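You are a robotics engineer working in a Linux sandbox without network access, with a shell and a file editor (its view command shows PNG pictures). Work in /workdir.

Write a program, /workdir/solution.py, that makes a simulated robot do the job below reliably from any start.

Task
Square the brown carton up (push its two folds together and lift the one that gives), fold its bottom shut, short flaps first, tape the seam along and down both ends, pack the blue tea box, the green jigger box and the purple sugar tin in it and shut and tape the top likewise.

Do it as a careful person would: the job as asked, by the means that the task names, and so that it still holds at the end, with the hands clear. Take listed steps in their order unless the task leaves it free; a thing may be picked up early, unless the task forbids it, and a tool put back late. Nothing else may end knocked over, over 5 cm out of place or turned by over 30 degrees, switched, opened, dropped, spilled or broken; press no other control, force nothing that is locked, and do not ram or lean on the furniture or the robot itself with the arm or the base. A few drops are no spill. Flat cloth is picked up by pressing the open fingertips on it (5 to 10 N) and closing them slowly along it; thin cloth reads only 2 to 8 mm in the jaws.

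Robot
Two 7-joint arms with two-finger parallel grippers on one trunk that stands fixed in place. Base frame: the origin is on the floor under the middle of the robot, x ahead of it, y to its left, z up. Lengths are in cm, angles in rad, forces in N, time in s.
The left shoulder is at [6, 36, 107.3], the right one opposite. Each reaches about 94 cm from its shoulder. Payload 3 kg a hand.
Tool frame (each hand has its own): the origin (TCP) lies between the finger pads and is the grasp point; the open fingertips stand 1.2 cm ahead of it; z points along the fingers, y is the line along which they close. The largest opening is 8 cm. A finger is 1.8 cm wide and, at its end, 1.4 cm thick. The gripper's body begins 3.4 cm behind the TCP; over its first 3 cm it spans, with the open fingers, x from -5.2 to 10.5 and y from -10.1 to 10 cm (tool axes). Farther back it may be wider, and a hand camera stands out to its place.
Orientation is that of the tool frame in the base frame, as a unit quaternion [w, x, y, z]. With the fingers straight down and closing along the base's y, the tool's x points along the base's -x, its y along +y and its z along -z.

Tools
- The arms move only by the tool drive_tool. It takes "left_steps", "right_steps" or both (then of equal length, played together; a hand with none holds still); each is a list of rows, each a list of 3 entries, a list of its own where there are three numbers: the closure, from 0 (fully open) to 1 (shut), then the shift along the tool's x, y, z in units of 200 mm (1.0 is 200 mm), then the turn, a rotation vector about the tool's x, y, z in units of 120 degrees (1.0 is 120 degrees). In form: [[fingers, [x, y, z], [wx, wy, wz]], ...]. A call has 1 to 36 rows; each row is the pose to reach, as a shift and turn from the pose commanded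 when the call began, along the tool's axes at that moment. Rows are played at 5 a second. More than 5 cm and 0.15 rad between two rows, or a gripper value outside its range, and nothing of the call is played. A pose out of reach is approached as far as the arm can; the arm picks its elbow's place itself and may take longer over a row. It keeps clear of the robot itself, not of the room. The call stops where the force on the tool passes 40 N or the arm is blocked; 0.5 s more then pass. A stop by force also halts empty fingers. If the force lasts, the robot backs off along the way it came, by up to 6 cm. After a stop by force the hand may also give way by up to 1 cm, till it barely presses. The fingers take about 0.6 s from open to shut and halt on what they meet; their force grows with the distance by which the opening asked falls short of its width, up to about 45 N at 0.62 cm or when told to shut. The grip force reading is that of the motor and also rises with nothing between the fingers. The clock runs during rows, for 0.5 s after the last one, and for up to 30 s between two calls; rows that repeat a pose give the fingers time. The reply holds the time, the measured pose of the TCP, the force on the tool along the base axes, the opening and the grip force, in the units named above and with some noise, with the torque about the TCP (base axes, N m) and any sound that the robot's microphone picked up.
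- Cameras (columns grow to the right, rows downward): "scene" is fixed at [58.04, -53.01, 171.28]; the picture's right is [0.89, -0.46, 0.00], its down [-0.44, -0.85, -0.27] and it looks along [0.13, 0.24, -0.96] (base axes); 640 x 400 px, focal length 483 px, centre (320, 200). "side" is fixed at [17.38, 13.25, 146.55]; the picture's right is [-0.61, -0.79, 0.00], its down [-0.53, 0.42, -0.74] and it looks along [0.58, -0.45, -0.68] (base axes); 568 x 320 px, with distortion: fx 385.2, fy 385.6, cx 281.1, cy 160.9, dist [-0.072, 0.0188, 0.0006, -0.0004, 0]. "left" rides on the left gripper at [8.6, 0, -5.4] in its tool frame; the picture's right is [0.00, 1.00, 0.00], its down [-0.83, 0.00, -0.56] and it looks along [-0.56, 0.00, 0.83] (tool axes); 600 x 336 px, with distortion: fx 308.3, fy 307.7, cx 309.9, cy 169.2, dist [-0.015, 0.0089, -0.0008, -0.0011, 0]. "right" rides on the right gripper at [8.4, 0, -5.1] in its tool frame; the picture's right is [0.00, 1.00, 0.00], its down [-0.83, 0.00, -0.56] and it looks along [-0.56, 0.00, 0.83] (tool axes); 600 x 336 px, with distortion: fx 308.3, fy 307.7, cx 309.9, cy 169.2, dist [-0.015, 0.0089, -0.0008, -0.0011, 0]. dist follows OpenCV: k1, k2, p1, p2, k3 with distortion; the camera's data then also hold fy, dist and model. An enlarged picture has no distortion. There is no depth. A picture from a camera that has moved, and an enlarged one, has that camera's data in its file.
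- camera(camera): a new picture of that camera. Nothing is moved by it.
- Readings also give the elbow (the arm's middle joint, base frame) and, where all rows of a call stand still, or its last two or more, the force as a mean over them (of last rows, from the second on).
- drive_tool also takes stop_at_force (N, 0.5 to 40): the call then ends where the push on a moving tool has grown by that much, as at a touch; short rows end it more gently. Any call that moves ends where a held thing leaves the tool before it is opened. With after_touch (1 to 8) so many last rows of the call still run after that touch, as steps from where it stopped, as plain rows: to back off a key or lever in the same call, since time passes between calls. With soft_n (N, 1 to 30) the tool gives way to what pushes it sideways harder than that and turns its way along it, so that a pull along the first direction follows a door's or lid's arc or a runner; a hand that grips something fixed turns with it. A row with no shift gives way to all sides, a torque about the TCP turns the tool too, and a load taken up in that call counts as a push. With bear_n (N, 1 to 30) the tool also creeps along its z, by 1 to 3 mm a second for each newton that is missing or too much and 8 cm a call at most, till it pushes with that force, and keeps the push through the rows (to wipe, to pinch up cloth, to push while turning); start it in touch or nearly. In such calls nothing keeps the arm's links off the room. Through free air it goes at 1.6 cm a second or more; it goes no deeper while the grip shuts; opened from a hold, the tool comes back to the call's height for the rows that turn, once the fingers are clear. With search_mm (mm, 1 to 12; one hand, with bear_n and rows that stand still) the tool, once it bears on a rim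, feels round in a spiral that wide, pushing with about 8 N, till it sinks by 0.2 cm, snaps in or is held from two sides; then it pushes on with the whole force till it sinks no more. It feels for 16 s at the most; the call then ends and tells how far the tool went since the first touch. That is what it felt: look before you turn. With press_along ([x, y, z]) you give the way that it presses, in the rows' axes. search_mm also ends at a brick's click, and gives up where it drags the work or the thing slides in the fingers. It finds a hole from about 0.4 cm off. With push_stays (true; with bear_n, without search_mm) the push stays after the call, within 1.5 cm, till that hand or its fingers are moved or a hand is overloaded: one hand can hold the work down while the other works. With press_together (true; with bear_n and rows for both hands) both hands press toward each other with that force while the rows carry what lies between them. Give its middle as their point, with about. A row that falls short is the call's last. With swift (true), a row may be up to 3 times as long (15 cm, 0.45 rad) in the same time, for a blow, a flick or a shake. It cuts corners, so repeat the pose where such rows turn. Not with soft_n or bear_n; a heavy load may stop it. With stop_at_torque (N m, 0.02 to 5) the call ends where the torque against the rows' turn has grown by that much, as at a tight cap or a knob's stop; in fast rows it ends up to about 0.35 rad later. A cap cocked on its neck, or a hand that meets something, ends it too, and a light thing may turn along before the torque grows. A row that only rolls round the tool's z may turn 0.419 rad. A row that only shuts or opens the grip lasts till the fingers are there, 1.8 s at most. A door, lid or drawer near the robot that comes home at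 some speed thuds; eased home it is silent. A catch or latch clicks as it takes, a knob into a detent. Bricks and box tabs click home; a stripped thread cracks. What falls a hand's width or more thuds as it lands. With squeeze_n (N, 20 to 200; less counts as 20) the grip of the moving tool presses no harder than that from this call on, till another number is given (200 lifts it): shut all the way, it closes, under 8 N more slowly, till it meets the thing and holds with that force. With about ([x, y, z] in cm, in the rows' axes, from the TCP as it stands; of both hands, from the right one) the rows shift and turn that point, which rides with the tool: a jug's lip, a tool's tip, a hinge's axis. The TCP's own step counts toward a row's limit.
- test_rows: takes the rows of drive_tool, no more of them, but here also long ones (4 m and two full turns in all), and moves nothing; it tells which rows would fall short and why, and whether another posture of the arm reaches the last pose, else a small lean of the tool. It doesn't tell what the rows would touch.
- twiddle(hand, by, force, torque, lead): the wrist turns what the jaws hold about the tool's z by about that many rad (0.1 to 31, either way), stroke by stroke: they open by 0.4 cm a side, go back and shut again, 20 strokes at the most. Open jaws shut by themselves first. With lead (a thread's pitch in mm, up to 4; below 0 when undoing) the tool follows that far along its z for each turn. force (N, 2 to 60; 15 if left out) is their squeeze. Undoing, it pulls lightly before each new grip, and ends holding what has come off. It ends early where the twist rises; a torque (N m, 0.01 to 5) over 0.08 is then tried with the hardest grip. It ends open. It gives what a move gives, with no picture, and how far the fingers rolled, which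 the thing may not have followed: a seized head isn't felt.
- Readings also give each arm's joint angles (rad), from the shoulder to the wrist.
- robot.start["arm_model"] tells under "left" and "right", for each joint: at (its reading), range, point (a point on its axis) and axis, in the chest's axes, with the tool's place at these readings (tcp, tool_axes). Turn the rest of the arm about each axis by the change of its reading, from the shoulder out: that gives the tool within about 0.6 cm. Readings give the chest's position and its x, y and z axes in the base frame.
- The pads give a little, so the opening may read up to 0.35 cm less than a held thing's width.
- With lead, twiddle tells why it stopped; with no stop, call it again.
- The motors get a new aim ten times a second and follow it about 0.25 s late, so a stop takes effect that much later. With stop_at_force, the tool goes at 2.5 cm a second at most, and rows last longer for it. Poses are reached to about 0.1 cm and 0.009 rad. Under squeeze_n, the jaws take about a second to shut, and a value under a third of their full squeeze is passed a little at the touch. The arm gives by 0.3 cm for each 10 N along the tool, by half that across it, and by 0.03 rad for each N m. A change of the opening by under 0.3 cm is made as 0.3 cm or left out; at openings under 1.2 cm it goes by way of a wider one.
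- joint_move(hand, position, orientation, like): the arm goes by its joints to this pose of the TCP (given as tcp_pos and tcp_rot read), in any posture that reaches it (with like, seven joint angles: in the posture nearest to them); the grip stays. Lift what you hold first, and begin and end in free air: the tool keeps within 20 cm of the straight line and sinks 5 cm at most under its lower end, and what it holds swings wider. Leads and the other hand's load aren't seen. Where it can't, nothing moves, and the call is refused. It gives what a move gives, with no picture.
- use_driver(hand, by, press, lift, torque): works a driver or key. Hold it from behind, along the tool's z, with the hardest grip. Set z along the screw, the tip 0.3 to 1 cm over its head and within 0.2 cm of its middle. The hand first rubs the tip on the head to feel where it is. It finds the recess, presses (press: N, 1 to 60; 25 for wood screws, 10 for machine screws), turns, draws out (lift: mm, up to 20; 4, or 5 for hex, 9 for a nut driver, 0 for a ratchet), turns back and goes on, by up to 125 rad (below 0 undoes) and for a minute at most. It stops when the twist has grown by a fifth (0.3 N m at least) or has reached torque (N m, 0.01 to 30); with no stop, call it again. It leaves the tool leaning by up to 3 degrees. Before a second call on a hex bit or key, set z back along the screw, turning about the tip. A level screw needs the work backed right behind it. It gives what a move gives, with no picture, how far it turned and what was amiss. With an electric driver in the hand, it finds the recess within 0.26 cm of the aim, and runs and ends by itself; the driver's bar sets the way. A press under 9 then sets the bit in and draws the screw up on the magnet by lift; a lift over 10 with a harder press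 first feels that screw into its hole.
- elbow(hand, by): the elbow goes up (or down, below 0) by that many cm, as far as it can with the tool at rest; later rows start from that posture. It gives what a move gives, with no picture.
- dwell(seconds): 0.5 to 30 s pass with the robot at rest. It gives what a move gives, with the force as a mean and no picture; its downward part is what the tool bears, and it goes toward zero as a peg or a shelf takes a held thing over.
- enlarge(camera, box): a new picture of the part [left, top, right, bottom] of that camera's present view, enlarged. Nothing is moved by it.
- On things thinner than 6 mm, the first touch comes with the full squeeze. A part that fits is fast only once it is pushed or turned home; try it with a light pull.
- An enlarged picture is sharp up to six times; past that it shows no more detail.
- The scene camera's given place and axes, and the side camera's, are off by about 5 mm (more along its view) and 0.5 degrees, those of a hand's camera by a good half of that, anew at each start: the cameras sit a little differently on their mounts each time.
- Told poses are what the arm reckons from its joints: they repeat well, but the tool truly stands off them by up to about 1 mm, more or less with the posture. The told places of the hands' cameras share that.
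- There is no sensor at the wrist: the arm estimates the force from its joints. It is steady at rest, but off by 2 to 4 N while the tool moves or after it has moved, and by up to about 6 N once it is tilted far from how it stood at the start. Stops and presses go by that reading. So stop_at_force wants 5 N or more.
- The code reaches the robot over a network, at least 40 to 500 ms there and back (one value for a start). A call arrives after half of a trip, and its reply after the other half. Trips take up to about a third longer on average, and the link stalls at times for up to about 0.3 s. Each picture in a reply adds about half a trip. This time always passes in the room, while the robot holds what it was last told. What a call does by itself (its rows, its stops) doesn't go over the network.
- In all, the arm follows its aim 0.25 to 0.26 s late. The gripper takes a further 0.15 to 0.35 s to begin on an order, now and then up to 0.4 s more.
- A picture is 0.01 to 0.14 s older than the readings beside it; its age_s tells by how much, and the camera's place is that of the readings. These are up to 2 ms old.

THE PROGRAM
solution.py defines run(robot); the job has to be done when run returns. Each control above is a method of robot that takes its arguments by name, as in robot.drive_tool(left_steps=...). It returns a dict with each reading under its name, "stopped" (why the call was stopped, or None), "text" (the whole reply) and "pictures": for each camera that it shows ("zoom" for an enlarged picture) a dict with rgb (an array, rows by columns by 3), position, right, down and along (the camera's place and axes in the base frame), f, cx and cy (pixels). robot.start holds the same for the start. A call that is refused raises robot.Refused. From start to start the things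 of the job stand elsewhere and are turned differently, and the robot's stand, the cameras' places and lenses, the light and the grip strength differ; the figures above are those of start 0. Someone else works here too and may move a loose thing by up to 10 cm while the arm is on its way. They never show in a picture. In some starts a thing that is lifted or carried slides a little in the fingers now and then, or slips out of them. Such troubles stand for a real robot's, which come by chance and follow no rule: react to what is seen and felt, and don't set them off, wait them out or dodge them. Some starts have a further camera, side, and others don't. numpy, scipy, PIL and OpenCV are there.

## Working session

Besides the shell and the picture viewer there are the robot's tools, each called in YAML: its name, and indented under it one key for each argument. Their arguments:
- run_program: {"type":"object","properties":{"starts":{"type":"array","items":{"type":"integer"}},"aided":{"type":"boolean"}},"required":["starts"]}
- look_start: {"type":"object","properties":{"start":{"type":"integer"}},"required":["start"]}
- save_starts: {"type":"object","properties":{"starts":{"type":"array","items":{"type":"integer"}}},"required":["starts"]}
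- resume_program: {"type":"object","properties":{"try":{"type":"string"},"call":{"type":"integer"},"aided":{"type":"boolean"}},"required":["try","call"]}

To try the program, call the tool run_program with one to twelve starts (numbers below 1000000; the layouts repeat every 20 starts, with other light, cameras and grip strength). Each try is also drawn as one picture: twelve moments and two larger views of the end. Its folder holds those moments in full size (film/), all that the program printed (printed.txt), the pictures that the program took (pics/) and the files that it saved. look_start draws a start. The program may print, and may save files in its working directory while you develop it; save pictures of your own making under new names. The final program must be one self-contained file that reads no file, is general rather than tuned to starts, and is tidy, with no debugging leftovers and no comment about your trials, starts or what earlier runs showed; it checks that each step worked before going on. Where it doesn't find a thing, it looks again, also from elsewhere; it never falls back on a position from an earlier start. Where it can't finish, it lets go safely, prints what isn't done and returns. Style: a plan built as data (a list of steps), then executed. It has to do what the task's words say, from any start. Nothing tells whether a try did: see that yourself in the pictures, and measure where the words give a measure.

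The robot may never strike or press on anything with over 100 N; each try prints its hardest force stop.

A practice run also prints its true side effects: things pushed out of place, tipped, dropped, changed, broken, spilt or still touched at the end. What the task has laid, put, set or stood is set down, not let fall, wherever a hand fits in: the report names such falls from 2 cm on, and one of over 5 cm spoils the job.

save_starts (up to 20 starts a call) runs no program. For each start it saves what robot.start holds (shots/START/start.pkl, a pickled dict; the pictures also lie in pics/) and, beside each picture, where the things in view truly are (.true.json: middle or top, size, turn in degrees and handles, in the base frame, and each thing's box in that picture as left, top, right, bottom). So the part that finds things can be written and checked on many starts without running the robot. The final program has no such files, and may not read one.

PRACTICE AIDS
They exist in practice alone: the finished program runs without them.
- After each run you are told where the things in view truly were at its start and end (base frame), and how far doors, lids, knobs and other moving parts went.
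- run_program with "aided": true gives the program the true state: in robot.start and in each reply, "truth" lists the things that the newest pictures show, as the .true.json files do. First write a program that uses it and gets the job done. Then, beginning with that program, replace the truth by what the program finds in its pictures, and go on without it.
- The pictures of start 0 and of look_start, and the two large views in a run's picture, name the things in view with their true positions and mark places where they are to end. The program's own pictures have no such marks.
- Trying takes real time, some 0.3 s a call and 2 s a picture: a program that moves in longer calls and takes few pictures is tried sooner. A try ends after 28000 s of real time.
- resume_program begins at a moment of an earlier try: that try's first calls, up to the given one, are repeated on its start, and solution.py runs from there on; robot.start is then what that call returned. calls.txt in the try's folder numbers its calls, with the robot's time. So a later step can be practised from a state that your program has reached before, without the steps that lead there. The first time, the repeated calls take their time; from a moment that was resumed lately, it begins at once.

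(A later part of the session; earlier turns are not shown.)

```bash
cd /workdir && cat prog/a_geom.py prog/b_rig.py
```

```text
"""Squares a flat carton up, shuts and tapes its bottom, packs three things and shuts and tapes its top."""
import collections
import contextlib
import itertools
import math

import cv2
import numpy as np
from scipy.optimize import least_squares
from scipy.spatial.transform import Rotation

# ---------------------------------------------------------------- geometry (cm, degrees, N)

X, Y, Z = np.eye(3)
TABLE = 74.0
HANDS = ('left', 'right')
SIDE = {'left': -1, 'right': 1}


def vec(*parts):
    return np.array(parts, float)


def unit(v):
    return np.asarray(v, float) / np.linalg.norm(v)


def sind(angle):
    return math.sin(math.radians(angle))


def cosd(angle):
    return math.cos(math.radians(angle))


def wrap(angle, period=360):
    return (angle + period / 2) % period - period / 2


def heading(yaw):
    return vec(cosd(yaw), sind(yaw), 0)


def bearing(v):
    return math.degrees(math.atan2(v[1], v[0]))


def spin(rotvec):
    return cv2.Rodrigues(np.asarray(rotvec, float))[0]


def rotvec_of(R):
    return Rotation.from_matrix(R).as_rotvec()


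def rot(axis, angle):
    return spin(unit(axis) * math.radians(angle))


def frame(z, x):
    """The tool's axes, fingers along z and the camera's side toward x."""
    z = unit(z)
    x = unit(x - z * (x @ z))
    return np.column_stack([x, np.cross(z, x), z])


def upright(yaw, pitch=0.0, roll=0.0):
    """Fingers down and the camera toward yaw; pitch swings the fingers toward the camera's side, roll across."""
    return frame(-Z, heading(yaw)) @ rot(Y, pitch) @ rot(X, roll)


def facing(side, across, slope, camera, roll=0.0):
    """One of two hands that point at each other along `across`, sloping down; camera 1 is above, -1 below."""
    up = rot(across, -roll) @ Z
    inward = -side * across
    return frame(inward * cosd(slope) - up * sind(slope), camera * (up * cosd(slope) + inward * sind(slope)))


class Place:
    """A position and a turn on the table."""

    def __init__(self, x, y, yaw):
        self.c, self.yaw = vec(x, y, TABLE), yaw
        self.ex, self.ey = heading(yaw), heading(yaw + 90)

    def at(self, x=0.0, y=0.0, z=0.0):
        return self.c + x * self.ex + y * self.ey + z * Z

    def shifted(self, x=0.0, y=0.0, turn=0.0):
        return Place(*self.at(x, y)[:2], self.yaw + turn)

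    def toward(self, other, share):
        return Place(*(self.c + (other.c - self.c) * share)[:2], self.yaw + wrap(other.yaw - self.yaw) * share)

    def distance(self, other):
        return float(np.linalg.norm(self.c - other.c))

    def near(self, other, cm, degrees, period=360):
        return self.distance(other) <= cm and abs(wrap(self.yaw - other.yaw, period)) <= degrees

    def __repr__(self):
        return '(%.2f, %.2f, %.1f deg)' % (self.c[0], self.c[1], self.yaw)


# The fingers: the tips stand ahead of the TCP, and have this half width and this thickness.
TIP, TIP_HALF, TIP_THICK = 1.24, 0.9, 1.4

# The carton: half its outer length and width, the board, and its shut end's height above the table.
HALF_LENGTH, HALF_WIDTH, BOARD = 9.85, 6.85, 0.35
LONG_PANEL, SHORT_PANEL = 19.0, 13.0
BOTTOM_UP, TOP_UP = 16.88, 10.5
# Each pair of flaps: the hinges' distance from the middle and their depth under the shut end.
FLAPS, FLAP_LENGTH = {'short': (9.67, 0.58), 'long': (6.67, 0.18)}, 6.6

# The things to pack: length, width and height.
BLUE, GREEN, TIN = 'blue tea box', 'green jigger box', 'purple sugar tin'
SIZES = {BLUE: (9.5, 5.0, 4.2), GREEN: (9.0, 4.4, 4.2), TIN: (5.6, 5.6, 4.0)}

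# The tape gun as it lies, x from the handle toward the roller: where it is held, the roller's axis, its lower tip.
GUN_MIDDLE, GUN_ROLL, GUN_BUTT = vec(0, 0, 2.8), vec(3.7, 0.95, 2.8), vec(-13.2, -1.75, 2.8)
GUN_GRASP, GUN_ROLLER, GUN_NOSE = vec(-4.2, -1.75, 2.9), vec(14.15, -4.9, 2.9), vec(15.5, -4.9, 0)
ROLLER_RADIUS, HANDLE_WIDTH = 1.35, 2.2


class Trouble(Exception):
    """A step did not go as it should."""


def need(condition, complaint):
    if not condition:
        raise Trouble(complaint)


# ---------------------------------------------------------------- the arms

class Arm:
    """The joint model of one arm."""

    def __init__(self, model, chest):
        self.zero = np.array(model['at'])
        self.low, self.high = np.array(model['range']).T
        self.points = np.array(model['point']) + chest
        self.axes = np.array([unit(axis) for axis in model['axis']])
        self.tcp = np.array(model['tcp']) + chest
        self.R = Rotation.from_matrix(np.array(model['tool_axes']).T).as_matrix()
        self.shoulder = self.points[1]
        wrist = self.R.T @ (self.points[5] - self.tcp)
        self.wrist_back, self.wrist_aside = -wrist[2], math.hypot(*wrist[:2])

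    def forward(self, q):
        R, t = np.eye(3), np.zeros(3)
        points, axes = np.empty((7, 3)), np.empty((7, 3))
        for i in range(7):
            points[i], axes[i] = R @ self.points[i] + t, R @ self.axes[i]
            R = R @ spin(self.axes[i] * (q[i] - self.zero[i]))
            t = points[i] - R @ self.points[i]
        return R @ self.tcp + t, R @ self.R, points, axes

    def solve(self, p, R, q, margin=0.1, free=(1, 1, 1, 1, 1, 1, 1)):
        """Joint angles near q that bring the tool to this pose, and by how much they miss it."""
        low, high = self.low + margin, self.high - margin
        for _ in range(30):
            now, turned, points, axes = self.forward(q)
            error = np.r_[(p - now) / 30, rotvec_of(R @ turned.T)]
            if np.linalg.norm(error) < 1e-3:
                break
            J = np.vstack([np.cross(axes, now - points).T / 30, axes.T]) * free
            for _ in range(2):
                step = J.T @ np.linalg.solve(J @ J.T + 2e-3 * np.eye(6), error)
                J = J * ~(((q <= low) & (step < 0)) | ((q >= high) & (step > 0)))
            q = np.clip(q + step * min(1.0, 0.4 / (np.abs(step).max() + 1e-9)), low, high)
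        return q, 30 * np.linalg.norm(error)

    def posture(self, p, R):
        """Joint angles for this pose with the elbow up, or None."""
        toward = bearing(p - R[:, 2] * self.wrist_back - self.shoulder) - bearing(self.tcp - self.shoulder)
        swing = self.zero[0] + self.zero[2] + self.axes[0][2] * math.radians(toward)
        for roll in (0.0, -2.6, 1.5):
            q, miss = self.solve(p, R, vec(swing, 0.6, 0, 1.6, 0, 1.1, roll), 0.15, (1, 1, 0, 1, 1, 1, 1))
            if miss < 0.2:
                return q
        return None

    def spare(self, p, R):
        """How much reach is left at this pose."""
        d = R.T @ (self.shoulder - p)
        return 71.6 - math.hypot(d[2] + self.wrist_back, math.hypot(*d[:2]) - self.wrist_aside)


class Rig:
    """Both arms, moved through way points in the base frame."""

    REST = {'left': vec(46, 30, 106), 'right': vec(44, -46, 106)}

    def __init__(self, robot):
        self.robot, self.reply = robot, robot.start
        chest = np.array(robot.start['chest position'])
        self.arm = {h: Arm(robot.start['arm_model'][h], chest) for h in HANDS}
        self.aim = {h: self.pose(h) for h in HANDS}
        self.closure = {h: 1 - self.width(h) / 8 for h in HANDS}
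        self.sounds, self.trail = [], []

    def pose(self, hand):
        w, x, y, z = self.reply[hand + '_tcp_rot']
        return np.array(self.reply[hand + '_tcp_pos'], float), Rotation.from_quat([x, y, z, w]).as_matrix()

    def force(self, hand):
        return np.array(self.reply[hand + '_force'], float)

    def torque(self, hand):
        return np.array(self.reply[hand + '_torque'], float)

    def width(self, hand):
        return self.reply[hand + '_width']

    def joints(self, hand):
        return np.array(self.reply[hand + '_joint angles'], float)

    def note(self, reply):
        self.reply = reply
        if reply.get('heard'):
            self.sounds.append(str(reply['heard']))

    def heard(self, sound):
        return any(sound in s for s in self.sounds)

    def rows(self, paths, step, turn):
        """Cuts way points (position, axes, closure; None keeps the last) into rows that all hands play together."""
        last = {h: (*self.aim[h], self.closure[h]) for h in paths}
        rows = {h: [] for h in paths}
        for points in zip(*paths.values()):
            goal = {h: tuple(old if new is None else new for old, new in zip(last[h], (*point, None, None)))
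                    for h, point in zip(paths, points)}
            moves = {h: (goal[h][0] - last[h][0], rotvec_of(last[h][1].T @ goal[h][1])) for h in paths}
            count = max(max(1, math.ceil(np.linalg.norm(d) / step), math.ceil(np.linalg.norm(w) / turn))
                        for d, w in moves.values())
            for h, (d, w) in moves.items():
                rows[h] += [(last[h][0] + d * k / count, last[h][1] @ spin(w * k / count), goal[h][2])
                            for k in range(1, count + 1)]
            last = goal
        return rows

    def play(self, paths, step=4.0, turn=0.13, **options):
        """Plays the paths. False if a touch that was asked for ended them; any other stop is trouble."""
        rows = self.rows(paths, step, turn)
        for first in range(0, len(next(iter(rows.values()))), 36):
            part = {h: rows[h][first:first + 36] for h in rows}
            steps = {}
            for h in part:
                p0, R0 = self.aim[h]
                steps[h + '_steps'] = [[float(np.clip(closure, 0, 1)), (R0.T @ (p - p0) / 20).tolist(),
                                        (rotvec_of(R0.T @ R) / math.radians(120)).tolist()]
                                       for p, R, closure in part[h]]
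            self.note(self.robot.drive_tool(**steps, **options))
            stopped, short = self.reply['stopped'], False
            self.extend_trail(part)
            for h in part:
                p, R, self.closure[h] = part[h][-1]
                now = self.pose(h)
                off = np.linalg.norm(now[0] - p) > 2.2 or np.linalg.norm(rotvec_of(now[1].T @ R)) > 0.12
                self.aim[h] = now if stopped or off else (p, R)
                short |= off
            if stopped:
                need('stop_at_force' in options, 'a move was stopped: %s' % stopped)
                return False
            need(not short, 'an arm fell short of its aim')
        return True

    def extend_trail(self, rows):
        """Notes the rows of a call, as far as they were played."""
        now = {h: self.pose(h) for h in rows}
        misses = sum(np.array([np.linalg.norm(p - now[h][0]) + 5 * np.linalg.norm(R - now[h][1]) for p, R, _ in rows[h]])
                     for h in rows)
        still = {h: (*self.aim[h], self.closure[h]) for h in HANDS}
        played = len(misses) - int(np.argmin(misses[::-1]))
        self.trail += [{**still, **{h: rows[h][k] for h in rows}} for k in range(played)]

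    @contextlib.contextmanager
    def retracing(self):
        """Should trouble come up, the hands go back the way they came."""
        self.trail = [{h: (*self.aim[h], self.closure[h]) for h in HANDS}]
        try:
            yield
        except Trouble:
            self.play({h: [poses[h] for poses in reversed(self.trail)] for h in HANDS})
            raise

    def go(self, hand, p=None, R=None, closure=None, **options):
        return self.play({hand: [(p, R, closure)]}, **options)

    def shift(self, hand, by, **options):
        return self.go(hand, self.aim[hand][0] + by, **options)

    def both(self, pose, stations, hands=HANDS, **options):
        """Plays pose(side, *station) on both hands, or on those named."""
        return self.play({h: [pose(SIDE[h], *np.atleast_1d(s)) for s in stations] for h in hands}, **options)

    def jaws(self, hand, closure, rows=3, **options):
        self.play({hand: [(None, None, closure)] * rows}, **options)

    def wait(self, seconds):
        self.note(self.robot.dwell(seconds=seconds))

    def route(self, hand, p, R, count=12):
        """A straight way to a pose, on which the wrist turns as its joints allow."""
        arm, start, q0 = self.arm[hand], self.aim[hand][0], self.joints(hand)
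        q1 = arm.posture(p, R)
        need(q1 is not None, 'the %s arm does not reach there' % hand)
        return [(start + (p - start) * k, arm.forward(q0 + (q1 - q0) * k)[1])
                for k in np.linspace(0, 1, count + 1)[1:-1]] + [(p, R)]

    def travel(self, goals, closure=None):
        """Takes each hand through free air to its pose, and raises an elbow that has strayed."""
        self.play({h: [(*pose, closure) for pose in self.route(h, *goals[h])] for h in goals})
        for h in goals:
            if abs(self.joints(h)[2]) > 0.3:
                self.note(self.robot.elbow(hand=h, by=20))

    def above(self, hand, p, R, height):
        """The pose lifted to this height above the table, drawn in where the reach runs out."""
        p = vec(p[0], p[1], max(p[2], TABLE + height))
        while self.arm[hand].spare(p, R) < 0.3 and p[0] > 50:
            p = p + unit((self.arm[hand].shoulder - p) * (1, 1, 0)) * 0.5
        return p, R

    def rise(self, hands, height):
        paths = {h: [self.above(h, *self.aim[h], height)] for h in hands if self.aim[h][0][2] < TABLE + height - 0.1}
        if paths:
            self.play(paths)

    def rest(self, hands=HANDS):
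        """Takes the hands up and out of the way, fingers down."""
        hands = [h for h in hands if np.linalg.norm(self.aim[h][0] - self.REST[h]) > 0.5]
        if hands:
            self.rise(hands, 27)
            self.travel({h: (self.REST[h], upright(180)) for h in hands})

    def within_reach(self, hand, p, R):
        """The pose, leaning away from the shoulder as little as the reach demands."""
        across = np.cross(p - self.arm[hand].shoulder, Z)
        for lean in range(0, 25, 3):
            leaning = rot(across, lean) @ R
            if self.arm[hand].spare(p, leaning) > 0.6:
                break
        return p, leaning

    def forces(self):
        return {h: self.force(h) for h in HANDS}

    def push(self, hand, direction, free):
        """How hard a hand pushes this way, against the readings taken before the touch."""
        return float((free[hand] - self.force(hand)) @ direction)

    def bear(self, hands, direction, free, wanted, give=0.04, limit=1.2):
        """Moves hands that are in touch, or nearly, till each pushes with about the wanted force; gives how far."""
        moved = dict.fromkeys(hands, 0.0)
        for _ in range(7):
            lack = {h: wanted - self.push(h, direction, free) for h in hands}
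            lack = {h: n if n > 0.2 * wanted else min(0, n + max(6, 0.5 * wanted)) for h, n in lack.items()}
            by = {h: np.clip(moved[h] + np.clip(lack[h] * give, -0.4, 0.4), -limit, limit) - moved[h] for h in hands}
            if all(abs(d) < 0.02 for d in by.values()):
                break
            self.play({h: [(self.aim[h][0] + direction * by[h],)] for h in hands}, step=0.2)
            moved = {h: moved[h] + by[h] for h in hands}
        need(all(self.push(h, direction, free) > 0.4 * wanted for h in hands), 'nothing is there to press on')
        return moved
```

```bash
cd /workdir && cat prog/c_sight.py
```

```text
# ---------------------------------------------------------------- shapes, each a list of convex solids

def block(place, xs, ys, zs):
    return np.array([place.at(*corner) for corner in itertools.product(xs, ys, zs)])


def drum(place, x, y, radius, zs):
    return np.array([place.at(x + radius * cosd(a), y + radius * sind(a), z) for a in range(0, 360, 20) for z in zs])


def item_shape(name, place):
    length, width, height = SIZES[name]
    if name == TIN:
        return [drum(place, 0, 0, width / 2 - 0.2, (0, height))]
    return [block(place, (-length / 2, length / 2), (-width / 2, width / 2), (0, height))]


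def gun_shape(place):
    """The teal parts: the handle and the face of the roll's hub."""
    return [block(place, (-14.7, -2.4), (-2.65, -0.8), (1.3, 4.25)), drum(place, 3.75, 0.9, 3.45, (5.1,))]


class Lie(collections.namedtuple('Lie', 'roll pitch height')):
    """A way for the tape gun to lie: rolled about its handle, its nose raised, its middle this high."""

    def axes(self, place):
        return rot(Z, place.yaw) @ rot(Y, -self.pitch) @ rot(X, self.roll)

    def at(self, place, points):
        return place.at(z=self.height) + (points - GUN_MIDDLE) @ self.axes(place).T

    def shape(self, place):
        """The handle and the roll, less what the side plate hides when it is on top."""
        handle = np.array(list(itertools.product((-14.7, -2.4), (-2.65, -0.8), (1.3, 4.25))))
        roll = [GUN_ROLL + 5.2 * heading(a) + Z * z for a in range(0, 360, 20) for z in (-2.3, 2.3)
                if self.roll != 180 or sind(a) > 0]
        return [self.at(place, handle), self.at(place, np.array(roll))]


PLATE_DOWN, PLATE_UP, ON_BACK, ON_ROLLER = Lie(0, 0, 2.8), Lie(180, 0, 2.7), Lie(-90, 21.5, 4.8), Lie(90, 6.5, 4.6)


class Lying(collections.namedtuple('Lying', 'opened')):
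    """The carton on a long wall, its other walls opened by this angle."""

    def shape(self, place):
        x, z = SHORT_PANEL * cosd(self.opened), SHORT_PANEL * sind(self.opened)
        ends = LONG_PANEL / 2 + 0.25
        return [np.array([place.at(side * ends + up * x, y, 0.1 + up * (z + 0.4))
                          for side in (-1, 1) for up in (0, 1) for y in (-11.6, 11.6)])]


class Standing(collections.namedtuple('Standing', 'top short long')):
    """The carton on end: its height, and the angles of its upper flaps, two of each kind."""

    def with_flap(self, pair, which, angle):
        angles = list(getattr(self, pair))
        angles[which] = angle
        return self._replace(**{pair: tuple(angles)})

    def shape(self, place):
        xs, ys, foot = (-LONG_PANEL / 2, LONG_PANEL / 2), (-SHORT_PANEL / 2, SHORT_PANEL / 2), self.top - TOP_UP
        solids = [block(place, xs, ys, (0,))] if foot == 0 else []
        for inset, zs in [(0, (foot, self.top - 0.4))] + ([(0.4, (0, foot))] if foot else []):
            solids += [block(place, (side * HALF_LENGTH,), (ys[0] + inset, ys[1] - inset), zs) for side in (-1, 1)]
            solids += [block(place, (xs[0] + inset, xs[1] - inset), (side * HALF_WIDTH,), zs) for side in (-1, 1)]
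        for pair, half in (('short', ys[1] - 0.4), ('long', xs[1] - 0.4)):
            flaps = Flaps(place, self.top, pair)
            for side, angle in zip((-1, 1), getattr(self, pair)):
                hinge, along, _ = flaps.axes(side, angle)
                solids.append(np.array([hinge + along * r + np.cross(flaps.across, Z) * s
                                        for r in (0, FLAP_LENGTH) for s in (-half, half)]))
        return solids


FLAT, TUBE = Lying(2), Lying(90)


def robot_shape(rig, camera):
    """Generous hulls of what may stand between this camera and the table."""
    ball = np.array([unit(d) for d in itertools.product((-1, 0, 1), repeat=3) if any(d)])
    solids = []
    for hand in HANDS:
        p, R = rig.pose(hand)
        half = rig.width(hand) / 2
        parts = [[(x, side * (half + out), z) for x in (-1.3, 1.3) for out, z in ((-0.3, 1.5), (1.8, 1.5), (-0.3, -1.2), (1, -3.4), (4.5, -3.4))]
                 for side in (-1, 1)]
        if hand != camera:
            parts += [list(itertools.product((-4.5, 4.5), (-11.5, 11.5), (-11.5, -2.8))),
                      list(itertools.product((-7.5, 11.5), (-3.2, 3.2), (-10, -2.8)))]
            joints = rig.arm[hand].forward(rig.joints(hand))[2]
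            chain = [(joints[1], 10), (joints[3], 11), (joints[5], 12), (p - R[:, 2] * 24, 7.5), (p - R[:, 2] * 14, 7)]
            solids += [np.vstack([a + ball * ra, b + ball * rb]) for (a, ra), (b, rb) in zip(chain, chain[1:])]
        solids += [p + np.array(part) @ R.T for part in parts]
    return solids


# ---------------------------------------------------------------- seeing

# Colours as directions from white in the plane of log(red / green) and log(blue / green):
# from and to which angle, and how far from white.
BROWN, TEAL, ORANGE = 'brown', 'teal', 'orange'
HUES = {BLUE: (84, 135, 0.22, 9), TIN: (42, 82, 0.25, 9), GREEN: (189, 245, 0.13, 9), TEAL: (155, 191, 0.22, 9),
        BROWN: (285, 320, 0.2, 0.62), ORANGE: (278, 312, 0.62, 9)}


class Picture:
    """One picture, freed of lens distortion and colour cast, with the part that the robot hides.
    A camera's white is taken from its first view of the table."""

    def __init__(self, data, covers, white):
        self.position = np.array(data['position'], float)
        self.axes = np.array([data['right'], data['down'], data['along']], float)
        self.focal, self.centre = vec(data['f'], data.get('fy', data['f'])), vec(data['cx'], data['cy']) - 0.5
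        rgb = np.asarray(data['rgb'], np.float32)
        if data.get('dist') is not None:
            lens = np.array([[self.focal[0], 0, self.centre[0]], [0, self.focal[1], self.centre[1]], [0, 0, 1]])
            rgb = cv2.undistort(rgb, lens, np.asarray(data['dist'], float))
        self.size = rgb.shape[:2]
        self.free = ~self.draw(covers)
        rgb = cv2.GaussianBlur(rgb, (0, 0), 1.0)
        logs = np.log(rgb + 6)
        self.light, tint = logs[..., 1], logs[..., ::2] - logs[..., 1:2]
        self.bright, self.white = np.percentile(self.light, 90), white
        if white is None:
            pale = self.free & self.on_table() & (self.light > self.bright - 0.6)
            pale &= (np.abs(tint).max(axis=2) < 0.22) & (rgb.max(axis=2) < 248)
            self.white = np.median(tint[pale], axis=0) if pale.mean() > 0.03 else None
        tint = (tint - (0 if self.white is None else self.white)) * (rgb.min(axis=2, keepdims=True) < 235)
        self.hue, self.chroma = np.degrees(np.arctan2(tint[..., 1], tint[..., 0])) % 360, np.linalg.norm(tint, axis=2)

    def project(self, points):
        seen = (points - self.position) @ self.axes.T
        return seen[..., :2] / np.maximum(seen[..., 2:], 1e-3) * self.focal + self.centre

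    def draw(self, solids):
        """Which pixels these solids cover."""
        mask = np.zeros(self.size, np.uint8)
        for points in solids:
            depth = (points - self.position) @ self.axes[2] - 1.0
            ahead = depth > 0
            if not ahead.all():
                share = depth[ahead, None] / (depth[ahead, None] - depth[~ahead])
                cuts = points[ahead, None] + share[..., None] * (points[~ahead] - points[ahead, None])
                points = np.vstack([points[ahead], cuts.reshape(-1, 3)])
            if len(points) > 2:
                cv2.fillConvexPoly(mask, cv2.convexHull(np.round(self.project(points) * 16).astype(np.int32)), 1, shift=4)
        return mask.view(bool)

    def on_table(self, edge=50):
        return self.draw([block(Place(0, 0, 0), (edge + 0.7, 93), (-80, 19), (0,))])

    def grey(self):
        """The white table, in light or shade, and the wall."""
        return self.free & (self.chroma < 0.14) & (self.light > self.bright - 1.4)

    def colour(self, name):
        first, last, low, high = HUES[name]
        return self.free & (self.hue > first) & (self.hue < last) & (self.chroma > low) & (self.chroma < high)

    def sample(self, image, points):
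        """The image's values at a grid of points; 0 outside the picture."""
        where = np.clip(self.project(points), -9, 9999).astype(np.float32)
        return cv2.remap(image.astype(np.float32), where, None, cv2.INTER_LINEAR)


def ground(xs, ys, height):
    return np.stack(np.meshgrid(xs, ys, [TABLE + height], indexing='ij'), axis=-1)[:, :, 0]


class Evidence:
    """For each pixel of some pictures, whether it speaks for a thing (1), against it (-1) or says nothing (0)."""

    def __init__(self, pictures, votes, near=None):
        """Given the thing's place, each pixel counts by the area that it shows there."""
        self.pictures = pictures
        self.votes = [cv2.GaussianBlur(votes(picture).astype(np.float32), (0, 0), 1.0) for picture in pictures]
        self.weights = [(np.linalg.norm(near.at(z=8) - picture.position) / picture.focal[0] * 5) ** 2 if near else 1.0
                        for picture in pictures]

    def score(self, solids):
        return sum(weight * float(votes[picture.draw(solids)].sum())
                   for picture, votes, weight in zip(self.pictures, self.votes, self.weights))

    def agreement(self, solids):
        """How well the shape fits, from -1 to 1, and the most of it that any one picture tells about."""
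        told = np.array([np.abs(votes[picture.draw(solids)]).sum() for picture, votes in zip(self.pictures, self.votes)])
        whole = [cv2.contourArea(cv2.convexHull(picture.project(np.vstack(solids)).astype(np.float32)))
                 for picture in self.pictures]
        return self.score(solids) / max(1, told @ self.weights), max(told / np.maximum(1, whole))

    def fit(self, shape, starts, step=1.0, turn=4.0):
        """The place near the best of the starts at which the shape fits best."""
        best, place = max(((self.score(shape(start)), start) for start in starts), key=lambda pair: pair[0])
        while step > 0.04:
            moves = [(step, 0, 0), (-step, 0, 0), (0, step, 0), (0, -step, 0)]
            moves += [(0, y * step / 2, s * turn) for s in (-1, 1) for y in (0, -1, 1)] if turn else []
            score, moved = max(((self.score(shape(p)), p) for p in (place.shifted(*move) for move in moves)), key=lambda pair: pair[0])
            if score > best:
                best, place = score, moved
            else:
                step, turn = step / 2, turn / 2
        return place

    def patch(self, inner, outer, height):
        """The spot on the table with most of the colour within the inner radius and least out to the outer one."""
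        xs, ys = np.arange(44, 100, 0.5), np.arange(-85, 46, 0.5)
        seen = np.max([picture.sample(votes > 0.3, ground(xs, ys, height)) for picture, votes in zip(self.pictures, self.votes)], axis=0)
        radius = np.hypot(*np.mgrid[-2 * outer:2 * outer + 1, -2 * outer:2 * outer + 1]) / 2
        weights = np.where(radius < inner, 1 - 0.3 * radius / inner, -1.0 * (radius <= outer))
        fits = cv2.filter2D(seen, -1, weights, borderType=cv2.BORDER_CONSTANT)
        i, j = np.unravel_index((fits - 1e6 * (ys > 36)).argmax(), fits.shape)
        return xs[i], ys[j]


class Sight:
    """Finds the things. A finder takes pictures and gives a place, or None if they don't show the thing well enough."""

    GUN_LOOKOUT = vec(58, -60, 108)
    LOOKOUTS = (('left', vec(56, 8, 106)), ('right', vec(58, -30, 106)), ('right', GUN_LOOKOUT),
                ('left', vec(70, 5, 108)), ('left', vec(60, 25, 106)), ('right', vec(72, -35, 108)))

    def __init__(self, rig):
        self.rig = rig
        self.white = dict.fromkeys(('scene', 'side', *HANDS))
        self.edge, self.pictures = 50.0, []

    def look(self):
        """New pictures; a camera that turns out not to be there is forgotten."""
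        self.pictures = []
        for camera in list(self.white):
            try:
                data = self.rig.robot.camera(camera=camera)['pictures'][camera]
            except self.rig.robot.Refused:
                del self.white[camera]
                continue
            self.pictures.append(Picture(data, robot_shape(self.rig, camera), self.white[camera]))
            self.white[camera] = self.pictures[-1].white
        return self.pictures

    def search(self, what, finder, *arguments):
        """Looks with all cameras, then with the hands at rest, then from other places."""
        found = finder(self.look(), *arguments)
        for hand, p in ((None, None), *self.LOOKOUTS):
            if found is not None:
                return found
            self.rig.rest([h for h in HANDS if h != hand])
            if hand:
                self.rig.rise([hand], 27)
                self.rig.travel({hand: (p, upright(180))})
            found = finder(self.look(), *arguments)
        need(found is not None, 'the %s is not to be seen' % what)
        return found

    def table_edge(self, pictures):
        """The x at which the white table begins."""
        xs, ys = np.arange(44, 70, 0.25), np.arange(-70, 18.0)
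        points = ground(xs, ys, 0)
        free = sum(picture.sample(picture.free, points).sum(axis=1) for picture in pictures)
        white = sum(picture.sample(picture.grey() & (picture.light > picture.bright - 0.7), points).sum(axis=1) for picture in pictures)
        share = white / np.maximum(free, 1)
        rise = [share[i:i + 8].mean() - share[i - 8:i].mean() for i in range(8, len(xs) - 8)]
        return float(xs[8 + np.argmax(rise)]) if max(rise) > 0.25 else None

    def item(self, pictures, name, near=None):
        evidence = Evidence(pictures, lambda picture: picture.colour(name) * 1.5 - picture.free * 0.5)
        x, y = evidence.patch(6, 9, 3)
        starts = [Place(x + dx, y + dy, yaw) for yaw in range(0, 1 if name == TIN else 180, 15)
                  for dx in (-1.5, 0, 1.5) for dy in (-1.5, 0, 1.5)]
        place = evidence.fit(lambda p: item_shape(name, p), starts + ([near] if near else []), turn=0 if name == TIN else 8)
        fits, told = evidence.agreement(item_shape(name, place))
        around = evidence.agreement([drum(place, 0, 0, SIZES[name][0], (0, 4))])[0]
        DEBUG.append((name, fits, told, around))
        if fits < 0.4 or told < 0.35 or around > fits - 0.3:
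            return None
        if near:
            return Place(*place.c[:2], near.yaw + (0 if name == TIN else wrap(place.yaw - near.yaw, 180)))
        return place

    def gun(self, pictures, near=None):
        evidence = Evidence(pictures, lambda picture: picture.colour(TEAL) * 2.0 - picture.free)
        x, y = evidence.patch(4, 4, 5)
        starts = [[Place(x, y, yaw).shifted(-u, -v) for yaw in range(-180, 180, 6)]
                  for u, v in ((3.75, 0.9), (-5, -1.75), (-9, -1.75), (-13, -1.75))] + ([[near]] if near else [])
        place = evidence.fit(gun_shape, [evidence.fit(gun_shape, group) for group in starts])
        parts = [evidence.agreement([solid]) for solid in gun_shape(place)]
        DEBUG.append(('gun', parts))
        enough = 0.2 if near and place.near(near, 2, 10) else 0.7
        return place if all(fits > 0.3 and told > enough for fits, told in parts) else None

    def gun_lie(self, pictures):
        """How and where the tape gun lies, whichever way it has fallen."""
        teal = Evidence(pictures, lambda picture: picture.colour(TEAL) * 2.0 - picture.free)
        both = Evidence(pictures, lambda picture: (picture.colour(TEAL) | picture.colour(ORANGE)) * 2.0 - picture.free)
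        x, y = teal.patch(4, 4, 4)
        fits = []
        for lie in (PLATE_DOWN, PLATE_UP, ON_BACK, ON_ROLLER):
            spots = lie.at(Place(0, 0, 0), np.array([GUN_ROLL, GUN_GRASP, GUN_BUTT, (GUN_GRASP + GUN_BUTT) / 2]))
            starts = [both.fit(lie.shape, [Place(x, y, yaw).shifted(-u, -v) for yaw in range(-180, 180, 10)]) for u, v, _ in spots]
            place = both.fit(lie.shape, starts)
            fits.append((both.score(lie.shape(place)), lie, place))
        _, lie, place = max(fits, key=lambda fit: fit[0])
        handle, roll = lie.shape(place)
        parts = teal.agreement([handle]), both.agreement([roll])
        DEBUG.append(('lie', parts, [f[0] / 1000 for f in fits]))
        return (lie, place) if all(fits > 0.3 and told > 0.7 for fits, told in parts) else None

    def board(self, pictures, near=None):
        """Off the white table, brown may be the wooden floor, which is a little redder than the carton."""
        def votes(picture):
            counts = picture.on_table(self.edge) | (picture.hue < 309) & bool(near)
            return ((picture.colour(BROWN) | picture.colour(ORANGE)) & counts) * 1.0 - picture.grey()
        return Evidence(pictures, votes, near)

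    def flat(self, pictures, near=None):
        """The flat carton. The slits between its upper flaps tell at which end the fold gives."""
        evidence = self.board(pictures)
        x, y = evidence.patch(14, 14, 0.5)
        starts = [Place(x + dx, y + dy, yaw) for yaw in range(-180, 0, 15) for dx in (-3, 0, 3) for dy in (-3, 0, 3)]
        starts += [near.shifted(SHORT_PANEL / 2)] if near else []
        middle = evidence.fit(lambda p: FLAT.shape(p.shifted(-SHORT_PANEL / 2)), starts, step=2)
        fits, told = evidence.agreement(FLAT.shape(middle.shifted(-SHORT_PANEL / 2)))
        slits = self.slit(pictures, middle) - self.slit(pictures, middle.shifted(turn=180))
        DEBUG.append(('flat', fits, told, slits))
        if near and abs(near.ex @ middle.ex) > 0.7:
            slits = near.ex @ middle.ex
        if fits < 0.82 or told < 0.3 or abs(slits) < 0.1:
            return None
        return middle.shifted(turn=0 if slits > 0 else 180).shifted(-SHORT_PANEL / 2)

    def slit(self, pictures, middle):
        """How dark the slits are where they would be."""
        x, depths = (SHORT_PANEL - LONG_PANEL) / 2, [0.0]
        for picture, side in itertools.product(pictures, (-1, 1)):
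            points = np.array([[middle.at(x + dx, side * y, 0.9) for y in np.arange(6, 10.5, 0.3)] for dx in np.arange(-2.4, 2.5, 0.15)])
            if picture.sample(picture.free, points).min() > 0.9:
                profile = np.median(picture.sample(picture.light, points), axis=1)
                depths.append(max(min(profile[i - 6], profile[i + 6]) - profile[i] for i in range(8, 25)))
        return max(depths)

    def carton(self, pictures, form, near):
        """The carton, which should have this form and stand about there.
        The hands place it more exactly than the cameras see it, so a small difference counts little."""
        if form == FLAT:
            return self.flat(pictures, near)
        evidence = self.board(pictures, near)
        place = evidence.fit(form.shape, [near])
        if evidence.agreement(form.shape(place))[0] < 0.88 or not place.near(near, 1.5, 6):
            starts = [near.shifted(x, y, turn) for x in range(-9, 10, 3) for y in range(-9, 10, 3) for turn in (-24, 0, 24)]
            place = evidence.fit(form.shape, starts + [place], step=2, turn=8)
        if isinstance(form, Standing) and evidence.agreement(form.shape(place))[0] < 0.86:
            form, place = max((self.fit_flaps(evidence, form, start) for start in (near, place)),
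                              key=lambda fit: evidence.score(fit[0].shape(fit[1])))
        fits, told = evidence.agreement(form.shape(place))
        DEBUG.append(('carton', fits, told))
        if fits < 0.8 or told < 0.15:
            return None
        worse = 1 - evidence.score(form.shape(near)) / evidence.score(form.shape(place))
        return near.toward(place, np.interp(worse, (0.02, 0.07), (0.2, 1)))

    @staticmethod
    def fit_flaps(evidence, form, place):
        """The form and place that fit best if the flaps are not where they should be."""
        for _ in range(2):
            for pair, which in itertools.product(FLAPS, (0, 1)):
                forms = [form] + [form.with_flap(pair, which, angle) for angle in range(-80, 81, 20)]
                form = max(forms, key=lambda f: evidence.score(f.shape(place)))
            place = evidence.fit(form.shape, [place])
        return form, place

    def prefers(self, pictures, place, shape, other):
        """From -1 to 1, how much more the pictures speak for one shape of the carton than for another."""
        evidence = self.board(pictures, place)
        votes = [weight * votes * (picture.draw(shape) * 1.0 - picture.draw(other))
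                 for picture, votes, weight in zip(pictures, evidence.votes, evidence.weights)]
        told = sum(np.abs(v).sum() for v in votes)
        result = sum(v.sum() for v in votes) / (told + 200)
        DEBUG.append(('prefers', result, told))
        return result

    def inside(self, pictures, name, carton):
        """How many square cm of the thing are seen through the carton's opening."""
        points = np.array([[carton.at(x, y, TOP_UP) for x in np.arange(-9, 9.1, 0.5)] for y in np.arange(-6, 6.1, 0.5)])
        result = max(picture.sample(picture.colour(name), points).sum() / 4 for picture in pictures)
        DEBUG.append(('inside', result))
        return result

    def taped(self, pictures, carton, top):
        """True if a picture shows tape all along the seam, else None: it may be hidden or glare."""
        points = np.array([[carton.at(x, y, top) for y in np.arange(-1.5, 1.6, 0.5)] for x in np.arange(-8.5, 8.6, 0.5)])
        shares = [(picture.sample(picture.colour(ORANGE), points).mean(axis=1) > 0.5).mean() for picture in pictures]
        DEBUG.append(('taped', shares))
        return max(shares) > 0.85 or None


DEBUG = []
```

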